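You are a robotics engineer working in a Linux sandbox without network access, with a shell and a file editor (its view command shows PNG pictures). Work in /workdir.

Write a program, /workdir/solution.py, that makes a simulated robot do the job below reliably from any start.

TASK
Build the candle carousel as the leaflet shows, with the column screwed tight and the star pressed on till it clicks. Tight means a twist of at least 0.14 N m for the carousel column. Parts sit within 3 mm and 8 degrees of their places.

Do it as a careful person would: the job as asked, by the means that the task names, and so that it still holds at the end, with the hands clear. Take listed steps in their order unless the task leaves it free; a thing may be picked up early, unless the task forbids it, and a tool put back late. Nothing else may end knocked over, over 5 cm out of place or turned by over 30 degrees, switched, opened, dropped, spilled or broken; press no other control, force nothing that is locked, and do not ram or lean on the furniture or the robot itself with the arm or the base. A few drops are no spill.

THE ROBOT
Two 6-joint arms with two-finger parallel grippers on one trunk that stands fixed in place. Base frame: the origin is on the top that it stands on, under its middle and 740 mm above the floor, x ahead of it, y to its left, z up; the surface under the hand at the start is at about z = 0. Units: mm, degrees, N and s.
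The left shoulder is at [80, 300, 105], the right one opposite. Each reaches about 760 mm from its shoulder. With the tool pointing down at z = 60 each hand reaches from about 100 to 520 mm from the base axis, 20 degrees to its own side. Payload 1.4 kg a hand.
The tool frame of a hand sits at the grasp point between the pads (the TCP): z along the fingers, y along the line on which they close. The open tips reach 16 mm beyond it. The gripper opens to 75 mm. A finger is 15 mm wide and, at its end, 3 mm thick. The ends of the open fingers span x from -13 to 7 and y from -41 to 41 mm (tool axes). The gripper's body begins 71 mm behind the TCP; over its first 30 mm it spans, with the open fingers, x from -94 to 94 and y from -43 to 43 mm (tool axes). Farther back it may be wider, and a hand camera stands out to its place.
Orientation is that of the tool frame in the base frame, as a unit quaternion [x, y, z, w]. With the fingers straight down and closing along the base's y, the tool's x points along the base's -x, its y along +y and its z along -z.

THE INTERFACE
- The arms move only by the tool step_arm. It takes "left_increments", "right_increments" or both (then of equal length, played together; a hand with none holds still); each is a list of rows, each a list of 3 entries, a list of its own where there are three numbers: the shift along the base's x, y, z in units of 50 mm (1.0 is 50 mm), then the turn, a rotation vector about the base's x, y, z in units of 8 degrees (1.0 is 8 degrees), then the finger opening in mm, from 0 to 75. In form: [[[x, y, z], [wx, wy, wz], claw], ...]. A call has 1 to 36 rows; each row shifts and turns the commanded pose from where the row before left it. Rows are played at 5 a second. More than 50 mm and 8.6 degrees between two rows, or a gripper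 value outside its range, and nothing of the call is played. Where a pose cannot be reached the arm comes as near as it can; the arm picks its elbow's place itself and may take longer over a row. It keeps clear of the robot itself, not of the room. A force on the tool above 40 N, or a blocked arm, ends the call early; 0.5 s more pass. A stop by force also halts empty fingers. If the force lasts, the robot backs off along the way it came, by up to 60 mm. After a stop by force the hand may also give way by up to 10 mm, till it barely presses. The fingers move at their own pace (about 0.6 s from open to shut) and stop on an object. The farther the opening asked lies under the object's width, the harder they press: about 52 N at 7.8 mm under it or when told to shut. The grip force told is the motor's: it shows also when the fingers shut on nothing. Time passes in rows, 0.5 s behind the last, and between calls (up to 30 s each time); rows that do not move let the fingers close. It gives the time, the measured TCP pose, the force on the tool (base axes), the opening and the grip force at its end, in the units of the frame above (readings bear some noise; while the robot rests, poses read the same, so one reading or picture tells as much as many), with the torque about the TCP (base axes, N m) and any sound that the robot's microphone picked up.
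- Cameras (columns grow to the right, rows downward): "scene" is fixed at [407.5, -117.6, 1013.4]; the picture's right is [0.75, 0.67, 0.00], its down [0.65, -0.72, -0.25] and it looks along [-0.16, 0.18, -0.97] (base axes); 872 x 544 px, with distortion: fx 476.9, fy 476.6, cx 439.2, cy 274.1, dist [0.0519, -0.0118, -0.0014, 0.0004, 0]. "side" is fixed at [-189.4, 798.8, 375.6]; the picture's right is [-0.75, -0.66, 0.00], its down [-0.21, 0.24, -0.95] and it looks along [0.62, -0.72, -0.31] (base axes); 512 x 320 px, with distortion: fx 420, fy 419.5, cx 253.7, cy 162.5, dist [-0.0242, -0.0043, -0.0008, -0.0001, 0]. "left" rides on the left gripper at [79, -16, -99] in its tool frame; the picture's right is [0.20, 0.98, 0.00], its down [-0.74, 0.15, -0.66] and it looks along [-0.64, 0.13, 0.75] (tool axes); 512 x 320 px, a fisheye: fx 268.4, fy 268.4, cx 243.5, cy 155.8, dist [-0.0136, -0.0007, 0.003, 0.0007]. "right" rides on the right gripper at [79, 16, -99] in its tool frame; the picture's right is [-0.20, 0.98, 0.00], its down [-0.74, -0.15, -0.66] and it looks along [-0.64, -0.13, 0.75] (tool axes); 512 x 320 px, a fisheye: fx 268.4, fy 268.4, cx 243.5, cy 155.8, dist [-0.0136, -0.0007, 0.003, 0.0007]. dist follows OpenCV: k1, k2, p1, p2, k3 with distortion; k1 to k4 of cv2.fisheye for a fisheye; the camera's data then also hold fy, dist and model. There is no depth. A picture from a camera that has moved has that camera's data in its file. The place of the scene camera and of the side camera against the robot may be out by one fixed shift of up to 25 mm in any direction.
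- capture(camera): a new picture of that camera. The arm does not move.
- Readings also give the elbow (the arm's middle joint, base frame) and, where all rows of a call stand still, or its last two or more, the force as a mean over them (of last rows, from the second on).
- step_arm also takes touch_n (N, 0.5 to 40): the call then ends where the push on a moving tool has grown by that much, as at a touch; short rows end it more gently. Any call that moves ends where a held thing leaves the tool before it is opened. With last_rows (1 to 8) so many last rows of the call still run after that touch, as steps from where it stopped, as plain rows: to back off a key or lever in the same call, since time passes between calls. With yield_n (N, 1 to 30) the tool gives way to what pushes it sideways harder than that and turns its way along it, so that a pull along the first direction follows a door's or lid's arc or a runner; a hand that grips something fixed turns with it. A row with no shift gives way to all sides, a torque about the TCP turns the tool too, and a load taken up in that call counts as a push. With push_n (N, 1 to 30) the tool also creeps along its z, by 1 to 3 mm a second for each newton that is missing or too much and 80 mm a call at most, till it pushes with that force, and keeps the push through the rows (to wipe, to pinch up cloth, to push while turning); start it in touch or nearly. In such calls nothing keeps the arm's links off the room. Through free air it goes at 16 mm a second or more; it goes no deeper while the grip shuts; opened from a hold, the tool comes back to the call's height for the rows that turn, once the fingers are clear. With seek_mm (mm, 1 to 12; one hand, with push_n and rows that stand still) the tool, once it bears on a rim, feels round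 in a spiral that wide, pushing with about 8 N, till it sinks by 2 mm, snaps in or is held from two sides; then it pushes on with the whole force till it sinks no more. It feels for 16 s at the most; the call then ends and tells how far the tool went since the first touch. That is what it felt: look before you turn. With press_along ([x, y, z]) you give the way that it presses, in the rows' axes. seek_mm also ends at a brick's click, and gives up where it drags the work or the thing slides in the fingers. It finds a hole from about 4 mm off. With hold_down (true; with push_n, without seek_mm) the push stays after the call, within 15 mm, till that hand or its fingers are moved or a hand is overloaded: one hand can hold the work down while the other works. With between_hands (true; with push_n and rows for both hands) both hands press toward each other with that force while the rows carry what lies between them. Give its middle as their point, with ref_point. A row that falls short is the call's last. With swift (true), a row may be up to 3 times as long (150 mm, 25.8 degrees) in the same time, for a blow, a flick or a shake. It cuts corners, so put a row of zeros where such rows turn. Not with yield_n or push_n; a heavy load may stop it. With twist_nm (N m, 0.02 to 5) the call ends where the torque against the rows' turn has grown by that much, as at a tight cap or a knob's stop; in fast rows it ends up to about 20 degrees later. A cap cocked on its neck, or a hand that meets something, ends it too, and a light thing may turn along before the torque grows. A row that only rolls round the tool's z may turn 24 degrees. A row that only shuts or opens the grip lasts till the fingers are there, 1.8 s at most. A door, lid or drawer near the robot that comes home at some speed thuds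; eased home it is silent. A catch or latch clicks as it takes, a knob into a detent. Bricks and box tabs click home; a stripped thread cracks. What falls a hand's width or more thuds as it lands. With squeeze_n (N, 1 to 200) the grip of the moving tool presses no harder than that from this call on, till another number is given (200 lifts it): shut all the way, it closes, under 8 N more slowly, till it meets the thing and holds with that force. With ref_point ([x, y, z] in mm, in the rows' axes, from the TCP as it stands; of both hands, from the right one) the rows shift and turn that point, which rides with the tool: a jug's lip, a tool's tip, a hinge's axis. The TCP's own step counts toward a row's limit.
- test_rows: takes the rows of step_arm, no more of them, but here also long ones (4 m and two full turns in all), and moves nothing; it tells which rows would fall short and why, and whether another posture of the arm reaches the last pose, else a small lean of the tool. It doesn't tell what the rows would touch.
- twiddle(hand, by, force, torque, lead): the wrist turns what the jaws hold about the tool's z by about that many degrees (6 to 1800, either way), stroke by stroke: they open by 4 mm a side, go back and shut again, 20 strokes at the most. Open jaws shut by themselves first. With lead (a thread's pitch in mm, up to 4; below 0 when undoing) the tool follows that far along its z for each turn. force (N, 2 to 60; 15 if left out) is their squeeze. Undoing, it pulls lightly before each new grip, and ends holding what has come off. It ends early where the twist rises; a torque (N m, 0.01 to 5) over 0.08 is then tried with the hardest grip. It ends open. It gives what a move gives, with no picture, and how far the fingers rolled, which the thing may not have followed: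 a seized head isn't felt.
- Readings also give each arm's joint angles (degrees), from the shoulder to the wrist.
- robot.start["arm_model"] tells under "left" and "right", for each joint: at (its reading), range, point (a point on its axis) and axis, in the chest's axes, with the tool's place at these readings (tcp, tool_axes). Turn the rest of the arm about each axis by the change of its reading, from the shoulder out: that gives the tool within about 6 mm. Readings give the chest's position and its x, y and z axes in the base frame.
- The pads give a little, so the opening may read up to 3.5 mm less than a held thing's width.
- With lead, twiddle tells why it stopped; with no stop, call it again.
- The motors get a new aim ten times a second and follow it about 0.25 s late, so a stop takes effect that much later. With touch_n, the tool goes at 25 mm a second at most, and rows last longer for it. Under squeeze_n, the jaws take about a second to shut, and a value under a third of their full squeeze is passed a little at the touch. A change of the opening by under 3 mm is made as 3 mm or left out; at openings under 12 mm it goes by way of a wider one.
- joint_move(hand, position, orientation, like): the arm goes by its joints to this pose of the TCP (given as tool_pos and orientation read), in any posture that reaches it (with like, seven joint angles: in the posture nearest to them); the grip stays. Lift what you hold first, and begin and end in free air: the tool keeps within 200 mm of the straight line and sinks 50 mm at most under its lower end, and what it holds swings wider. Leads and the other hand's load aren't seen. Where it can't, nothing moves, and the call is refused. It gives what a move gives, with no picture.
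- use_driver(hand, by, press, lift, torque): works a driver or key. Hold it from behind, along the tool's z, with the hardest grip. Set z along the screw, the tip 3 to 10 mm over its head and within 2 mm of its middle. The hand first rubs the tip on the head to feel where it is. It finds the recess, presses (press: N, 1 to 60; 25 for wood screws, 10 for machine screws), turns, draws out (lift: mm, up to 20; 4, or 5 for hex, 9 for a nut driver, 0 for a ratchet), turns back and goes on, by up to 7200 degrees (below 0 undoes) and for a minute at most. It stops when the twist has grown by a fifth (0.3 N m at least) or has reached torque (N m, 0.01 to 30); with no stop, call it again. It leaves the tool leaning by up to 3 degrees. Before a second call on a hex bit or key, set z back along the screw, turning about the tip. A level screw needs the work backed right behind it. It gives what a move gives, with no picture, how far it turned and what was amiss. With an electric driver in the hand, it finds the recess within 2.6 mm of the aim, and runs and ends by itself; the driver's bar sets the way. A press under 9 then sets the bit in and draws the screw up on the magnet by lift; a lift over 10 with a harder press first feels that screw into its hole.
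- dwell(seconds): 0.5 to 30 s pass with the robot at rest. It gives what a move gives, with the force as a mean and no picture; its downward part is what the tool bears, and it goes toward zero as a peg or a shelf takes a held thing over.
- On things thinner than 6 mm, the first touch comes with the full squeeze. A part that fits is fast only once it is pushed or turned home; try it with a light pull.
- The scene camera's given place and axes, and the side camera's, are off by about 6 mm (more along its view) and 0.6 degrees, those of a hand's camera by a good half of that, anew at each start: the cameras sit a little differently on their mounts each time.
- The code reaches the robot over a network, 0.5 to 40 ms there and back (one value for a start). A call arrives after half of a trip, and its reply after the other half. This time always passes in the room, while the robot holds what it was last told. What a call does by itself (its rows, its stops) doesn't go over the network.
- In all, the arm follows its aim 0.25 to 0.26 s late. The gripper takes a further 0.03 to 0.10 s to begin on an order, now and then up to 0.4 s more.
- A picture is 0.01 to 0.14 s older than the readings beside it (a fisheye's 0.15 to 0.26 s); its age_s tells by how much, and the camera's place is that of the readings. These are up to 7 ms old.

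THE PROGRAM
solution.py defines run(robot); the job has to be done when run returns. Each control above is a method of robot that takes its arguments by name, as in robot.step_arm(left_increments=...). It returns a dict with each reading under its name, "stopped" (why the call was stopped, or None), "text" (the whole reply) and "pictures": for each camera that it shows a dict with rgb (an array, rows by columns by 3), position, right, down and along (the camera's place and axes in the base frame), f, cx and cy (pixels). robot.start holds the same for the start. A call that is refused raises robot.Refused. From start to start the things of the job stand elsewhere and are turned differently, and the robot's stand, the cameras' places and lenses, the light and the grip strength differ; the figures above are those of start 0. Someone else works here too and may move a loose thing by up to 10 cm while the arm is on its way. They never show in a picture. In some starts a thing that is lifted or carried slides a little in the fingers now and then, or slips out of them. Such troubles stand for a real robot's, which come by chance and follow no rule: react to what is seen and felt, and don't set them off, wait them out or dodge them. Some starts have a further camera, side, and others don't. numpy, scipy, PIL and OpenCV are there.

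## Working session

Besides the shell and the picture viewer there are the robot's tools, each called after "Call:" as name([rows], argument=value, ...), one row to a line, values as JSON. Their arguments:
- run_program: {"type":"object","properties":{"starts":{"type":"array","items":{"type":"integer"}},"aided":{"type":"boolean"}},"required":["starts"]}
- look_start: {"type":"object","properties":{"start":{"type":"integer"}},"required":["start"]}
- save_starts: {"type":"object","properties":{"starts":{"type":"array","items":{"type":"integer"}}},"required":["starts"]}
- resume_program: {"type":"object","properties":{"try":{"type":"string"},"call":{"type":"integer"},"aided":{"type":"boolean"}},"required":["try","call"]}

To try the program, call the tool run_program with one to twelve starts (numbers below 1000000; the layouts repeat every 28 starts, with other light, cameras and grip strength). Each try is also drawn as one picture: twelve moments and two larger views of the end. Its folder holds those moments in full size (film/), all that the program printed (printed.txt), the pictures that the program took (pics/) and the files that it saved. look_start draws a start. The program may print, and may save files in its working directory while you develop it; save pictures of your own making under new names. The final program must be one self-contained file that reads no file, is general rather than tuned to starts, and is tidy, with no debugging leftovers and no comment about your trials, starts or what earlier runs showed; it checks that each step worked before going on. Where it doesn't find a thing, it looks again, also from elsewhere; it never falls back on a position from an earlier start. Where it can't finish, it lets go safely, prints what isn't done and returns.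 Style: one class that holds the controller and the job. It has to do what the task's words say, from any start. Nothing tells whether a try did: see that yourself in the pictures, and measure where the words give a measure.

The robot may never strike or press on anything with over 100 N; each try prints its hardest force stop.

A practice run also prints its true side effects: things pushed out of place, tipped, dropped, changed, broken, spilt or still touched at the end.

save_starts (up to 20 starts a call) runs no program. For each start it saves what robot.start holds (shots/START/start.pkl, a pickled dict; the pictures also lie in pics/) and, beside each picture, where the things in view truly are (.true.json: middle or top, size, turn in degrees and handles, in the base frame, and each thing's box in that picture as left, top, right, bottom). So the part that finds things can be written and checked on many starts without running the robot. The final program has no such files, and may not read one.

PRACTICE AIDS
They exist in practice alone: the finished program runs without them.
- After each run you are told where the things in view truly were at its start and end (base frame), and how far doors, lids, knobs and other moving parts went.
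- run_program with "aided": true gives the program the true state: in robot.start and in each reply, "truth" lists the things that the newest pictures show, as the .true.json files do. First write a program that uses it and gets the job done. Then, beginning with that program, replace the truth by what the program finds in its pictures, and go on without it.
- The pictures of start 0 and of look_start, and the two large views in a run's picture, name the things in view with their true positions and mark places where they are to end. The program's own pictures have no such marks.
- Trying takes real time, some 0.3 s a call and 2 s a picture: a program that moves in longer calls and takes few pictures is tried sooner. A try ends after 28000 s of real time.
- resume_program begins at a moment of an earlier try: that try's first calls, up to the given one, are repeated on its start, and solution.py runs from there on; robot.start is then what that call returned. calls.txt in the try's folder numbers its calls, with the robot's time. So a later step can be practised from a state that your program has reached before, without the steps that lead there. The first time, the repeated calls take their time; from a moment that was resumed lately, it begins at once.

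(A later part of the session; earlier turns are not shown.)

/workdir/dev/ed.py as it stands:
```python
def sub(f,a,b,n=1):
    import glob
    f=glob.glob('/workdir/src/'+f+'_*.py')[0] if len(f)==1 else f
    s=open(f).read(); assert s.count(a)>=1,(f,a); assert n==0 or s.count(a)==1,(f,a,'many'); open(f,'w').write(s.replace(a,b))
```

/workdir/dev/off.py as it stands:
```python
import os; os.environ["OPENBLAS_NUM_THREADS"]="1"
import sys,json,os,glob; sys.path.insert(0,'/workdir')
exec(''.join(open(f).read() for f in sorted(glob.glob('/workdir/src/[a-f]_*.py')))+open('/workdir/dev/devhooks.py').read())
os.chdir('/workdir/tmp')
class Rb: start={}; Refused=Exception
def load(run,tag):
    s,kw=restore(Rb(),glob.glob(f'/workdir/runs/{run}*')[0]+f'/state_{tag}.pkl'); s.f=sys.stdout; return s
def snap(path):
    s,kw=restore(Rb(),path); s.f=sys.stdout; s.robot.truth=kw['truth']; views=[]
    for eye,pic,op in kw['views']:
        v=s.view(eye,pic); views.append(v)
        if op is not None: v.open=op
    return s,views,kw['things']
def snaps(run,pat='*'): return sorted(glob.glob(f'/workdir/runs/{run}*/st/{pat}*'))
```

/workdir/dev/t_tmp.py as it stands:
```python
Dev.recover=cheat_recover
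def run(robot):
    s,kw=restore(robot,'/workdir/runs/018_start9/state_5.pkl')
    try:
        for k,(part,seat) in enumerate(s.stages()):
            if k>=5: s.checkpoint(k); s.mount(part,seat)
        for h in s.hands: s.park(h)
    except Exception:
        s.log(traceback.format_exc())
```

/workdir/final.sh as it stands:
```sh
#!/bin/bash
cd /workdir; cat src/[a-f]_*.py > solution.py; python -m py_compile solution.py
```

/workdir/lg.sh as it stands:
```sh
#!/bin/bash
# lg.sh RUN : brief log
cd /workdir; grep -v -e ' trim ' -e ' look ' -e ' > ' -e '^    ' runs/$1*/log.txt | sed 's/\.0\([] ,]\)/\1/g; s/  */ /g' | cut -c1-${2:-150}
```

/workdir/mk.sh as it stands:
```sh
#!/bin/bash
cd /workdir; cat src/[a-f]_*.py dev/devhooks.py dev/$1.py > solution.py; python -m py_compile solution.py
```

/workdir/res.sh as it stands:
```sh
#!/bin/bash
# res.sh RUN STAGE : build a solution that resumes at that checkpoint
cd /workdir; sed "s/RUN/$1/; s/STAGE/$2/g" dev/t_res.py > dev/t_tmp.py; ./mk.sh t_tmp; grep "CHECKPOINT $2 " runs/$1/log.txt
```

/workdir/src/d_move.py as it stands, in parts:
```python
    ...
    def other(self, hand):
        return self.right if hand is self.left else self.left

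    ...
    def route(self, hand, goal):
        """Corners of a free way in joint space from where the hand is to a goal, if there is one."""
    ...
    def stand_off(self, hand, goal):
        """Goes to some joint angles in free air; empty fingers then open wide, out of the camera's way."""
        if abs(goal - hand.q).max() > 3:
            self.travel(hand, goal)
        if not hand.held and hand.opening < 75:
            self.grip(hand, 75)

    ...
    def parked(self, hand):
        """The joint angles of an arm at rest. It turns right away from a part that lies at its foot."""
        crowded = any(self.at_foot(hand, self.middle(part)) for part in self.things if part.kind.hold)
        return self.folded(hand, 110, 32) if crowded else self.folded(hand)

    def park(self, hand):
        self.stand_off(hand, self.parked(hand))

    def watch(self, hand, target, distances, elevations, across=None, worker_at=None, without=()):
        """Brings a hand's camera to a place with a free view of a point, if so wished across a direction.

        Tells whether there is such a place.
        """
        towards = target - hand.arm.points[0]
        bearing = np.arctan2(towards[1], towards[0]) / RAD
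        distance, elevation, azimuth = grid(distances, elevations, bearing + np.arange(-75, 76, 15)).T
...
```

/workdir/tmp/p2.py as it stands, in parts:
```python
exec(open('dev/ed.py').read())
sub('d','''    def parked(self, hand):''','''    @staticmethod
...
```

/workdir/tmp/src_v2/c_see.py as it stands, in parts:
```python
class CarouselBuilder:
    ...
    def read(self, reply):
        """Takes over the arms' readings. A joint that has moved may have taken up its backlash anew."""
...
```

```bash
cd /workdir; tail -n +1 runs/049_start283/log.txt | grep -n "" | awk -F: '$1>0' | tail -62 | cut -c1-210 | head -44; tail -8 runs/049_start283/moves.txt | cut -c1-200
```

```text
224: 359    97    look dish:0.60/1432 candle 2:0.68/135 rack:0.24/266 yoke:0.29/164 sur 13
225: 359    97    offset [-2.3 -1.5 26.5] rot [-0.2  0.5  0. ] F None 
226: 360    97    trim [ 0.1  1.8 -0.8 -0.2 -0.4 -0. ] -> [ 0.4 -0.7  0.4 -0.5 -0.5  0.4] 1
227: 362    98    look dish:0.62/1440 candle 2:0.69/133 rack:0.28/269 yoke:0.27/164 sur 5
228: 362    98    offset [-0.3 -0.1 23.3] rot [ 0.2 -0.   0. ] F None 
229: 362    98    trim [ 0.7 -0.7  0.5 -0.6 -0.5 -0. ] ->  0
230: 365    99    look dish:0.64/1471 candle 2:0.70/105 rack:0.34/271 yoke:0.25/167 sur 6
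231: 365    99    offset [-0.6 -0.4 10.7] rot [ 0.8 -0.5  0. ] F None 
232: 365    99   > lower left hand
233: 368    99    look dish:0.65/1533 candle 2:0.69/84 yoke:0.25/145 sur 9
234: 368    99    offset [-0.7 -0.5  1. ] rot [-0.2  0.2  0. ] F None 
235: 368    99   > release left hand dish
236: 372   100   look dish:0.63/1369 candle 2:0.73/141 yoke:0.28/127 sur 3
237: 372   100   offset [-0.4 -0.3  0.1] rot [-0.4  0.4  0. ] F  
238: 372   100  CHECKPOINT candle3_0 call 372
239: 372   100  > mount candle 3
240: 372   100   > find candle 3
241: 372   103    ROUTE [ 78.  11. 113.  54. 141.  93.] [-110.  -10.  100.   38.   90.    0.] [ 21.26 180.91] [224.  -8.  66.] [344. -37. 114.]
242: 372   103    !! RuntimeError('no free way for the right hand') 
243: 372   103  > back_off
244: 372   103  > mount candle 3
245: 372   103   > find candle 3
246: 372   106    ROUTE [ 78.  11. 113.  54. 141.  93.] [-110.  -10.  100.   38.   90.    0.] [ 21.26 180.91] [224.  -8.  66.] [344. -37. 114.]
247: 372   106    !! RuntimeError('no free way for the right hand') 
248: 372   106  > back_off
249: 372   106  > mount candle 3
250: 372   106   > find candle 3
251: 372   109    ROUTE [ 78.  11. 113.  54. 141.  93.] [-110.  -10.  100.   38.   90.    0.] [ 21.26 180.91] [224.  -8.  66.] [344. -37. 114.]
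252: 372   109    !! RuntimeError('no free way for the right hand') 
253: 372   109  > back_off
254: 372   109  > mount candle 3
255: 372   109   > find candle 3
256: 372   112    ROUTE [ 78.  11. 113.  54. 141.  93.] [-110.  -10.  100.   38.   90.    0.] [ 21.26 180.91] [224.  -8.  66.] [344. -37. 114.]
257: 372   112    !! RuntimeError('no free way for the right hand') 
258: 372   112  > back_off
259: 372   112  > mount candle 3
260: 372   112   > find candle 3
261: 372   116    ROUTE [ 78.  11. 113.  54. 141.  93.] [-110.  -10.  100.   38.   90.    0.] [ 21.26 180.91] [224.  -8.  66.] [344. -37. 114.]
262: 372   116    !! RuntimeError('no free way for the right hand') 
263: 372   116  > back_off
264: 372   116  > mount candle 3
265: 372   116   > find candle 3
266: 372   119    ROUTE [ 78.  11. 113.  54. 141.  93.] [-110.  -10.  100.   38.   90.    0.] [ 21.26 180.91] [224.  -8.  66.] [344. -37. 114.]
267: 372   119    !! RuntimeError('no free way for the right hand') 
356 l 2 want [0.   0.   0.32 0.   0.   0.75] miss [-0.1  -0.02  0.05  0.18  0.02  0.13] b [-0.05 -0.31  0.24 -0.03 -0.08 -0.15] f [0.47 0.65 0.66 0.66 0.66 0.7 ] ex 0.0
357 l 2 want [ 0.    0.    0.    0.   -0.72 -2.19] miss [ 0.06  0.02 -0.38  0.12  0.05 -0.05] b [-0.09 -0.32  0.25  0.05 -0.07 -0.1 ] f [0.47 0.65 0.66 0.66 0.66 0.69] ex 0.0
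360 l 2 want [ 0.    0.    0.33  0.    0.   -0.88] miss [-0.04  0.08  0.16  0.   -0.05 -0.09] b [-0.07 -0.31  0.1   0.09 -0.05 -0.12] f [0.47 0.65 0.66 0.66 0.66 0.69] ex 0.0
363 l 7 want [ 0.01  1.05  1.48 -1.41  0.    0.01] miss [-0.04 -0.12 -0.2  -0.02  0.02 -0.02] b [-0.08 -0.28  0.14  0.09 -0.07 -0.15] f [0.47 0.65 0.65 0.66 0.66 0.68] ex 0.0
366 l 6 want [-0.01 -1.67  5.91 -5.21 -0.01  0.01] miss [ 0.17 -0.05 -0.81  0.63  0.03  0.1 ] b [-0.08 -0.28  0.14  0.09 -0.07 -0.15] f [0.47 0.65 0.65 0.66 0.66 0.68] ex 0.0
370 l 8 want [-0.83 -2.18 -5.66  7.99 -0.22 -0.81] miss [ 0.11  0.95 -0.53  0.12  0.12  0.29] b [-0.08 -0.28  0.14  0.09 -0.07 -0.15] f [0.47 0.65 0.65 0.66 0.66 0.68] ex 0.0
374 l 20 want [-63.69 -75.66  37.71  -0.4    9.1   23.51] miss [ 0.17 -0.2  -0.23 -0.42  0.12 -0.1 ] b [-0.02 -0.05 -0.04  0.2  -0.08 -0.04] f [0.49 0.81 0.59 0.65 0.66 0.7 ] ex 0.0
378 r 40 want [-188.3   -21.1   -12.88  -15.97  -50.99  -93.11] miss [-0.12  0.19 -0.16 -0.15  0.01 -0.1 ] b [ 0.14  0.16  0.15  0.23 -0.08  0.04] f [0.44 0.63 0.58 0.74 0.61 0.42] ex 0.0
```

```bash
cd /workdir && for s in 199 227 255 311 339; do echo == $s; ./lg.sh 049_start$s 135 | sed -n '/CHECKPOINT yoke_0/,/CHECKPOINT bell_0/p' | grep -v " offset " | head -24; done
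```

```text
== 199
 440 104 CHECKPOINT yoke_0 call 440
 446 106 hunt yoke right False [0.47 0.32 0.54 0.31 0.53] [ 130. -245. 16.] yaw 92 tilt 19 TRUE ([128, -243, 18], 94, 29)
 453 111 hunt yoke left True [0.47 0.4 0.47 0.39 0.5 ] [ 128. -249. 14.] yaw 95 tilt 25 TRUE ([128, -243, 18], 94, 29)
 459 113 recover yoke True [0.76 0.76 0.73 0.19] 337 moved [ 4.2 -5.6 1.5] [-4.5 0. -2.2]
 464 114 recover yoke True [0.69 0.68 0.68 0.66] 378 moved [ 0.1 -0.3 1. ] [ 3.8 1.4 -0.2]
 465 114 grip yoke gap 8.2 pad in part [50.3 2.2 13.3]
 468 115 recover yoke True [0.71 0.7 0.71 0.22] 331 moved [-0.6 2.5 2.2] [-0.8 0.8 -3.2]
 476 117 plan yoke left tilt 50 stop None
 484 118 recover yoke True [0.7 0.7 0.7 0.37] 311 moved [-7.1 0.5 0. ] [ 0.1 -0. 0.2]
 491 118 grip yoke gap 21.5 pad in part [ 0.8 -0.5 14.4]
 504 120 recover yoke True [0.64 0.64 0.61 0.64] 471 moved [ 0.3 -0. 0.5] [-0.1 -0.1 -0.1]
 523 124 recover yoke True [0.65 0.65 0.65 0.65] 532 moved [ 0. -0. -0.1] [-0.1 0.1 0.2]
 523 124 CHECKPOINT bell_0 call 523
== 227
 494 109 CHECKPOINT yoke_0 call 494
 500 112 hunt yoke right False [0.43 0.46 0.28 0.32 0.27] [ 133. -245. 13.] yaw 94 tilt 9 TRUE ([128, -243, 18], 94, 29)
 507 117 hunt yoke left True [0.51 0.51 0.45 0.37 0.5 ] [ 126. -251. 14.] yaw 95 tilt 26 TRUE ([128, -243, 18], 94, 29)
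 513 119 recover yoke True [0.66 0.67 0.67 0.21] 337 moved [ 4.6 -5.2 1.1] [-3.9 0.5 -1.9]
 519 121 recover yoke True [0.43 0.49 0.4 0.28] 391 moved [-1.5 -1.3 0.6] [14.5 4.4 -0.6]
 527 121 !! RuntimeError('something is in the way of the right hand') 
 531 124 hunt yoke right False [0.45 0.25 0.31 0.27 0.25] [ 134. -245. 20.] yaw 91 tilt 17 TRUE ([127, -243, 18], 89, 26)
 538 127 hunt yoke left True [0.46 0.5 0.5 0.49 0.49] [ 125. -249. 11.] yaw -91 tilt 63 TRUE ([127, -243, 18], 89, 26)
 542 128 recover yoke True [0.52 0.48 0.51 0.33] 352 moved [-2.6 -1.1 2.6] [-19.3 -0.2 0.6]
 542 128 !! RuntimeError('the yoke needs another grip') 
 550 131 hunt yoke right False [0.27 0.22 0.28 0.3 0.47] [ 125. -246. 15.] yaw -91 tilt 43 TRUE ([127, -243, 18], 89, 26)
 556 136 hunt yoke left True [0.62 0.43 0.63 0.45 0.39] [ 127. -249. 17.] yaw 89 tilt 25 TRUE ([127, -243, 18], 89, 26)
 560 139 recover yoke True [0.49 0.48 0.5 0.42] 302 moved [ 3.6 -0.7 0.1] [-7.8 -2. -1.8]
 562 140 recover yoke True [0.4 0.4 0.4 0.4] 291 moved [ 1.6 -1.1 -0.9] [-4.8 -0.9 -3. ]
 568 141 recover yoke True [0.37 0.34 0.38 0.36] 308 moved [-1.9 -0.3 -0.2] [-2.9 0.3 2.4]
 572 141 recover yoke True [0.39 0.39 0.37 0.37] 286 moved [-0.8 -0.7 -0.9] [-8.8 -0.5 -2.9]
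 573 141 grip yoke gap 8.5 pad in part [49.4 1. 13.5]
 576 141 recover yoke True [0.43 0.42 0.42 0.16] 307 moved [-1.4 1. 8.7] [15.4 9.3 1.6]
 584 143 plan yoke left tilt 50 stop None
 588 144 recover yoke True [0.77 0.77 0.77 0.77] 344 moved [-1.1 0.2 -0. ] [ 0.1 -0. 0.3]
 596 144 grip yoke gap 20.7 pad in part [-0.2 0.2 13.8]
 610 146 recover yoke True [0.69 0.7 0.69 0.69] 586 moved [-0.8 0.4 0.1] [0.1 0. 0.2]
 630 149 recover yoke True [0.66 0.66 0.66 0.66] 599 moved [ 0.1 -0.2 -0.3] [-0.3 0.2 -0.1]
 630 150 CHECKPOINT bell_0 call 630
== 255
 472 110 CHECKPOINT yoke_0 call 472
 478 113 hunt yoke right False [0.32 0.41 0.23 0.26 0.06] [ 136. -243. 14.] yaw 93 tilt 8 TRUE ([128, -243, 18], 94, 29)
 485 117 hunt yoke left True [0.56 0.56 0.42 0.48 0.36] [ 128. -250. 14.] yaw 95 tilt 25 TRUE ([128, -243, 18], 94, 29)
 489 119 recover yoke True [0.38 0.41 0.41 0.38] 314 moved [ 2. 0.2 -0. ] [-10.9 -1.2 -0.4]
 489 119 !! RuntimeError('the yoke needs another grip') 
 497 123 hunt yoke right False [0.58 0.3 0.29 0.3 0.25] [ 126. -248. 12.] yaw 95 tilt 37 TRUE ([128, -243, 18], 94, 29)
 504 127 hunt yoke left True [0.36 0.11 0.07 0.54 0.32] [ 128. -249. 15.] yaw 95 tilt 26 TRUE ([128, -243, 18], 94, 29)
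 508 130 recover yoke True [0.57 0.63 0.57 0.41] 338 moved [ 4.2 -2.4 1.8] [-5.1 -1.3 -0.3]
 514 130 grip yoke gap 8.3 pad in part [49.9 0.3 13.3]
 525 133 plan yoke right tilt 28 stop None
 532 134 recover yoke True [0.79 0.79 0.79 0.79] 308 moved [ 0.1 2.1 -0.1] [-0.1 0.1 0.5]
 538 134 grip yoke gap 21.2 pad in part [-0.1 0.1 13. ]
 550 136 recover yoke True [0.81 0.81 0.81 0.81] 505 moved [ 0.2 -0.3 -0.1] [-0.1 -0.1 -0. ]
 569 140 recover yoke True [0.73 0.74 0.73 0.73] 524 moved [-0.1 -0.2 -0.1] [ 0.4 -0.4 -0. ]
 569 140 CHECKPOINT bell_0 call 569
== 311
 519 159 CHECKPOINT yoke_0 call 519
 525 160 hunt yoke right False [0.37 0.14] [ 130. -243. 18.] yaw 93 tilt 29 TRUE ([128, -243, 18], 94, 29)
 532 163 hunt yoke left False [0.41 0.42 0.31 0.39 0.34] [ 130. -243. 18.] yaw 93 tilt 29 TRUE ([128, -243, 18], 94, 29)
 547 170 hunt yoke scene False [0.23 0.19 0.25 0.12 0.2 ] [ 130. -243. 18.] yaw 93 tilt 29 TRUE ([128, -243, 18], 94, 29)
 552 175 hunt yoke left False [0.24 0.19] [ 130. -243. 18.] yaw 93 tilt 29 TRUE ([128, -243, 18], 94, 29)
 557 177 hunt yoke right False [0.03 0.03 0.03 0.03 0.04] [ 130. -243. 18.] yaw 93 tilt 29 TRUE ([128, -243, 18], 94, 29)
 562 177 hunt yoke left False [0.27 0.24] [ 130. -243. 18.] yaw 93 tilt 29 TRUE ([128, -243, 18], 94, 29)
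 565 180 hunt yoke left True [0.53 0.33 0.53 0.37 0.3 ] [ 129. -252. 14.] yaw 94 tilt 28 TRUE ([128, -243, 18], 94, 29)
 569 182 recover yoke True [0.36 0.42 0.41 0.29] 292 moved [4.2 2.2 3. ] [-2.8 -0.2 1.4]
 571 183 recover yoke True [0.29 0.47 0.28 0.48] 336 moved [ 0.6 -2.3 0.1] [-3.4 -0.7 -0.8]
 575 183 grip yoke gap 8.5 pad in part [50.1 -0.2 13.2]
 578 184 recover yoke True [0.32 0.32 0.32 0.31] 315 moved [-0. -1.7 1.1] [-2.9 1.6 -0.8]
 581 184 recover yoke True [0.49 0.36 0.5 0.38] 282 moved [-0.4 1.5 0.9] [8.6 0.7 0.7]
 587 186 plan yoke left tilt 35 stop None
 591 186 recover yoke True [0.76 0.76 0.76 0.76] 335 moved [ 0.6 -1. 0. ] [ 0.2 -0. 0. ]
 602 187 grip yoke gap 21.3 pad in part [-0. 0.8 12.2]
 615 188 recover yoke True [0.67 0.67 0.67 0.65] 479 moved [ 0.3 -0.8 0.4] [-1. 0. -0.1]
 640 191 recover yoke True [0.63 0.63 0.62 0.63] 482 moved [-0. 0.2 -0.5] [ 0.4 -0.2 0. ]
 640 191 CHECKPOINT bell_0 call 640
== 339
 464 112 CHECKPOINT yoke_0 call 464
 470 114 hunt yoke right False [0.27 0.29 0.39 0.07 0.11] [ 135. -245. 14.] yaw 95 tilt 5 TRUE ([128, -243, 18], 94, 29)
 477 118 hunt yoke left False [0.44 0.44 0.32 0.31 0.19] [ 135. -245. 14.] yaw 95 tilt 5 TRUE ([128, -243, 18], 94, 29)
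 490 122 hunt yoke scene True [0.52 0.47 0.47 0.32 0.47] [ 135. -244. 14.] yaw 95 tilt 6 TRUE ([128, -243, 18], 94, 29)
 493 124 hunt yoke right False [0.24 0.17 0.25 0.05 0.14] [ 135. -244. 14.] yaw 95 tilt 6 TRUE ([128, -243, 18], 94, 29)
 500 128 hunt yoke left False [0.43 0.43 0.31 0.41 0.3 ] [ 135. -244. 14.] yaw 95 tilt 6 TRUE ([128, -243, 18], 94, 29)
 506 129 hunt yoke right False [0.3 0.15] [ 135. -244. 14.] yaw 95 tilt 6 TRUE ([128, -243, 18], 94, 29)
 513 134 hunt yoke left True [0.5 0.34 0.16 0.33 0.31] [ 128. -249. 15.] yaw 95 tilt 27 TRUE ([128, -243, 18], 94, 29)
 517 137 recover yoke True [0.35 0.27 0.56 0.47] 306 moved [ 1. -0.8 0.4] [-7.4 -0.2 1.3]
 517 137 !! RuntimeError('the yoke needs another grip') 
 525 139 hunt yoke right False [0.26 0.19 0.29 0.21 0.28] [ 126. -247. 15.] yaw 96 tilt 35 TRUE ([128, -243, 18], 94, 29)
 532 143 hunt yoke left False [0.16 0.29 0.44 0.28 0.44] [ 126. -247. 15.] yaw 96 tilt 35 TRUE ([128, -243, 18], 94, 29)
 545 146 hunt yoke scene True [0.46 0.52 0.42 0.46 0.47] [ 135. -244. 14.] yaw 95 tilt 4 TRUE ([128, -243, 18], 94, 29)
 548 149 hunt yoke right False [0.51 0.29 0.27 0.18 0.22] [ 135. -244. 14.] yaw 95 tilt 4 TRUE ([128, -243, 18], 94, 29)
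 555 152 hunt yoke left True [0.39 0.46 0.46 0.45 0.53] [ 128. -250. 14.] yaw 95 tilt 25 TRUE ([128, -243, 18], 94, 29)
 559 154 recover yoke True [0.36 0.57 0.53 0.31] 336 moved [ 4.3 -1.9 1.9] [-9.8 -1. 0.8]
 559 154 !! RuntimeError('the yoke needs another grip') 
 567 157 hunt yoke right False [0.33 0.41 0.42 0.18 0.29] [ 127. -246. 15.] yaw 96 tilt 35 TRUE ([128, -243, 18], 94, 29)
 573 160 hunt yoke left True [0.46 0.37 0.46 0.42 0.28] [ 127. -247. 15.] yaw 96 tilt 26 TRUE ([128, -243, 18], 94, 29)
 577 162 recover yoke True [0.51 0.5 0.51 0.46] 336 moved [ 0.8 -2.1 1.2] [-1.4 -0.6 -0.6]
 583 163 grip yoke gap 8.2 pad in part [49.7 1.1 13.1]
 594 165 plan yoke right tilt 20 stop None
 602 166 recover yoke True [0.69 0.69 0.69 0.69] 363 moved [ 0.7 0.9 -0. ] [-0.2 0.1 -0.2]
 609 167 grip yoke gap 21 pad in part [-0.2 0. 12.4]
```

```bash
cd /workdir && cat > tmp/t62.py <<'EOF'
exec(open('/workdir/dev/off.py').read())
s=load('049_start283','candle3_0')
print('right first',s.route(s.right,s.parked(s.right)))
print('left first',s.route(s.left,s.parked(s.left)).round())
s.left.q=s.parked(s.left); print('then right',s.route(s.right,s.parked(s.right)).round())
EOF
python tmp/t62.py; cat > tmp/p3.py <<'EOF'
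exec(open('dev/ed.py').read())
sub('d','''    def park(self, hand):
        self.stand_off(hand, self.parked(hand))
''','''    def park(self, hand):
        """Folds an arm away. If it is hemmed in and the other hand is empty, that one goes first."""
        try:
            self.stand_off(hand, self.parked(hand))
        except RuntimeError:
            if self.other(hand).held:
                raise
            for each in (self.other(hand), hand):
                self.stand_off(each, self.parked(each))
''')
EOF
python tmp/p3.py; grep -n "self.park(" src/*.py | cut -c1-110; ./res.sh 049_start283 candle3_0; grep -h "no free way" runs/04[0-9]*/printed.txt | sort | uniq -c; for f in runs/04[3-9]*/printed.txt; do cat $f; done | sed 's/^[a-z]* *[0-9]*: //; s/left\|right/X/g; s/row [0-9]*/row/' | cut -c1-70 | sort | uniq -c | sort -rn | head -30
```

```text
 372     4  ROUTE [ 78.  11. 113.  54. 141.  93.] [-110.  -10.  100.   38.   90.    0.] [ 21.26 180.91] [224.  -8.  66.] [344. -37. 114.]
right first None
left first [[ 49.  34.  62.  70.  81. -24.]
 [-15. -42. 100.  70.  90.   0.]]
then right [[  78.   11.  113.   54.  141.   93.]
 [  64.  -20.  109.   59.  138.   83.]
 [-110.  -10.  100.   38.   90.    0.]]
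src/e_find.py:245:            self.park(self.other(hand))
src/e_find.py:263:            self.park(self.other(hand))
src/e_find.py:278:        self.park(self.other(hand))
src/e_find.py:295:            self.park(hand)
src/f_job.py:95:        self.park(self.other(hand))
src/f_job.py:406:        self.park(self.other(hand))
src/f_job.py:517:                    self.park(self.other(hand))
src/f_job.py:540:            self.park(self.other(hand))
src/f_job.py:571:            self.park(hand)
 372   100  CHECKPOINT candle3_0 call 372
      1 bell 2: no free way for the left hand
      9 candle 3: no free way for the right hand
     53 The carousel is built.
     10 the X hand was held up: stopped in row (X hand): the held thing X the 
     10 no free way for the X hand
      7 the yoke needs another grip
      7 something is in the way of the X hand
      5 the column can't be found
      5 no place to put the star down
      4 the star sits badly in the X hand
      4 no grip brings the yoke to its place
      3 the dish is not where it was
      3 no grip brings the bell to its place
      2 the yoke is not where it was
      2 the star needs another grip
      2 the X hand was held up: out of reach
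      2 no grip brings the star to its place
      1 the yoke has turned in the X hand
      1 the wheel has slipped from the X hand
      1 the star has turned in the X hand
      1 the column is not where it was
      1 the collar is not where it was
      1 the collar has turned in the X hand
      1 the bell is not where it was
      1 the bell 2 is not where it was
      1 out of the X hand's reach
      1 no place to put the yoke down
      1 no grip brings the bell 2 to its place
      1 Stopped: the yoke can't be mounted
      1 Stopped: the star can't be mounted
      1 Stopped: the column can't be mounted
      1 Stopped: the candle 3 can't be mounted
```

Call:
resume_program(try="049_start283", call=372, aided=true)

```text
start 283: the program ran to its end; ended at 1500 s after 489 calls; force stops 0; side effects: none; picture: runs/050_start283/film.png
truly, at the start (base frame, mm): carousel dish middle [282.0, -65.0, 21.0], turned -118.0 degrees; short red candle middle [220.0, 216.0, 51.0], turned -90.0 degrees; short red candle middle [220.0, 172.0, 51.0], turned -90.0 degrees; short red candle middle [220.0, 128.0, 51.0], turned -90.0 degrees; short red candle middle [220.0, 84.0, 51.0], turned -90.0 degrees; bell yoke middle [128.0, -243.0, 18.0], turned 94.0 degrees; chime bell middle [145.0, -479.0, 20.0], turned 69.0 degrees; chime bell middle [180.0, -336.0, 20.0], turned -88.0 degrees; carousel collar middle [406.0, 199.0, 19.0], turned -80.0 degrees; vane wheel middle [398.0, -380.0, 20.0], turned -42.0 degrees; carousel column middle [380.0, -245.0, 97.0], turned -90.0 degrees; top star middle [387.0, 252.0, 15.0], turned -39.0 degrees; carousel leaflet middle [545.0, 117.0, 133.0], turned -90.0 degrees; candle rack middle [220.0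, 150.0, 18.0], turned -90.0 degrees; blue prep board middle [290.0, -100.0, 4.0], turned -90.0 degrees
truly, at the end (base frame, mm): carousel dish middle [283.0, -65.0, 21.0], turned -119.0 degrees; short red candle middle [267.0, -6.0, 54.0], turned -169.0 degrees; short red candle middle [224.0, -82.0, 54.0], turned -133.0 degrees; short red candle middle [343.0, -48.0, 54.0], turned -105.0 degrees; short red candle middle [300.0, -125.0, 54.0], turned -106.0 degrees; bell yoke middle [283.0, -65.0, 137.0], turned -117.0 degrees; chime bell middle [306.0, -21.0, 141.0], turned -156.0 degrees; chime bell middle [260.0, -110.0, 141.0], turned -41.0 degrees; carousel collar middle [283.0, -65.0, 153.0], turned -108.0 degrees; vane wheel middle [284.0, -66.0, 176.0], turned 16.0 degrees; carousel column middle [283.0, -65.0, 111.0], turned -86.0 degrees; top star middle [283.0, -65.0, 215.0], turned 61.0 degrees; candle rack middle [220.0, 150.0, 18.0], turned -90.0 degrees; blue prep board middle [290.0, -100.0, 4.0], turned -90.0 degrees; carousel leaflet middle [545.0, 117.0, 133.0], turned -90.0 degrees
The carousel is built.
```

```bash
cd /workdir && ./final.sh && cp solution.py tmp/solution_v3.py && rm -rf tmp/src_v3 && cp -r src tmp/src_v3 && md5sum solution.py && wc -l solution.py && awk 'length>120' solution.py | wc -l && (python -m pyflakes solution.py 2>/dev/null || true); grep -n -E "open\(|pickle|truth|import os" solution.py; diff tmp/solution_v2.py solution.py | grep -c '^[<>]'; sed -n '/def taking_costs/,/def stops/p' solution.py
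```

```text
a5b903fe180b53446609c37db2cbd8e8  solution.py
2047 solution.py
0
89
    def taking_costs(self, hand, part, around, lift):
        """The cost of each grip on a part where it is, and the skew that suits each best."""
        fit, here, skews = fitting(part.kind), self.pose(part)[None], SKEWS[:1] if part.parent else SKEWS
        costs = [self.grip_costs(hand, part, here, around, lift, fit & fitting(part.kind, askew), askew)[0]
                 + norm(askew) / 2 for askew in skews]
        return np.min(costs, 0), skews[np.argmin(costs, 0)]

    def leaving_costs(self, hand, part, stops, around, lift, taking, period):
        """The cost of leaving a part at each stop, for each grip with which it can be taken."""
        useful = fitting(part.kind) & np.isfinite(self.alike(taking, period))
        return self.alike(self.grip_costs(hand, part, stops, around, lift, useful), period)

    def plan(self, part, seat):
        """Chooses a hand and a grip that bring a part to its seat, or else to a stop from where one can."""
        fit, loose, plans, ends = fitting(part.kind), not self.entered(part, seat), [], []
        period, skews = part.kind.period if loose else 360, {}
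        seats = self.pose(seat.host) @ seat.poses if loose else self.place_of(part, seat)[None]
        for hand in self.hands:
            around = self.surroundings(hand, [part], self.parked(self.other(hand)))
            taking, skews[hand.side] = self.taking_costs(hand, part, around, 30 * loose)
            giving = self.grip_costs(hand, part, seats, around, seat.above * loose, fit)
            giving = self.alike(giving + seat.costs[:len(seats), None, None], period).min(0)
            giving += seat.tilt_costs[:, None] + 1.5 * self.troubles.count(hand)
            plans.append((taking + giving, hand, None))
            ends.append((hand, around, taking, giving))
        if min(plan[0].min() for plan in plans) > 7:
            stops = self.stops(part) if loose else seats @ turn(np.arange(-75, 76, 15))
            onward = np.min([self.grip_costs(hand, part, stops, around, 30 * loose, fit & np.isfinite(giving)) + giving
                             for hand, around, _, giving in ends], (0, 2, 3))
            for hand, around, taking, _ in ends:
                leaving = self.leaving_costs(hand, part, stops, around, 30 * loose, taking, period)
                plans += [(rest + (taking + costs) / 3 + 3, hand, stop)
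                          for rest, costs, stop in zip(onward, leaving, stops)]
        costs, hand, stop = min(plans, key=lambda plan: plan[0].min())
        if np.isinf(costs.min()):
            raise RuntimeError(f"no grip brings the {part.name} to its place")
        best = np.unravel_index(costs.argmin(), costs.shape)
        return hand, grips(part.kind, skews[hand.side][best])[best], stop

    def stops(self, part):
```

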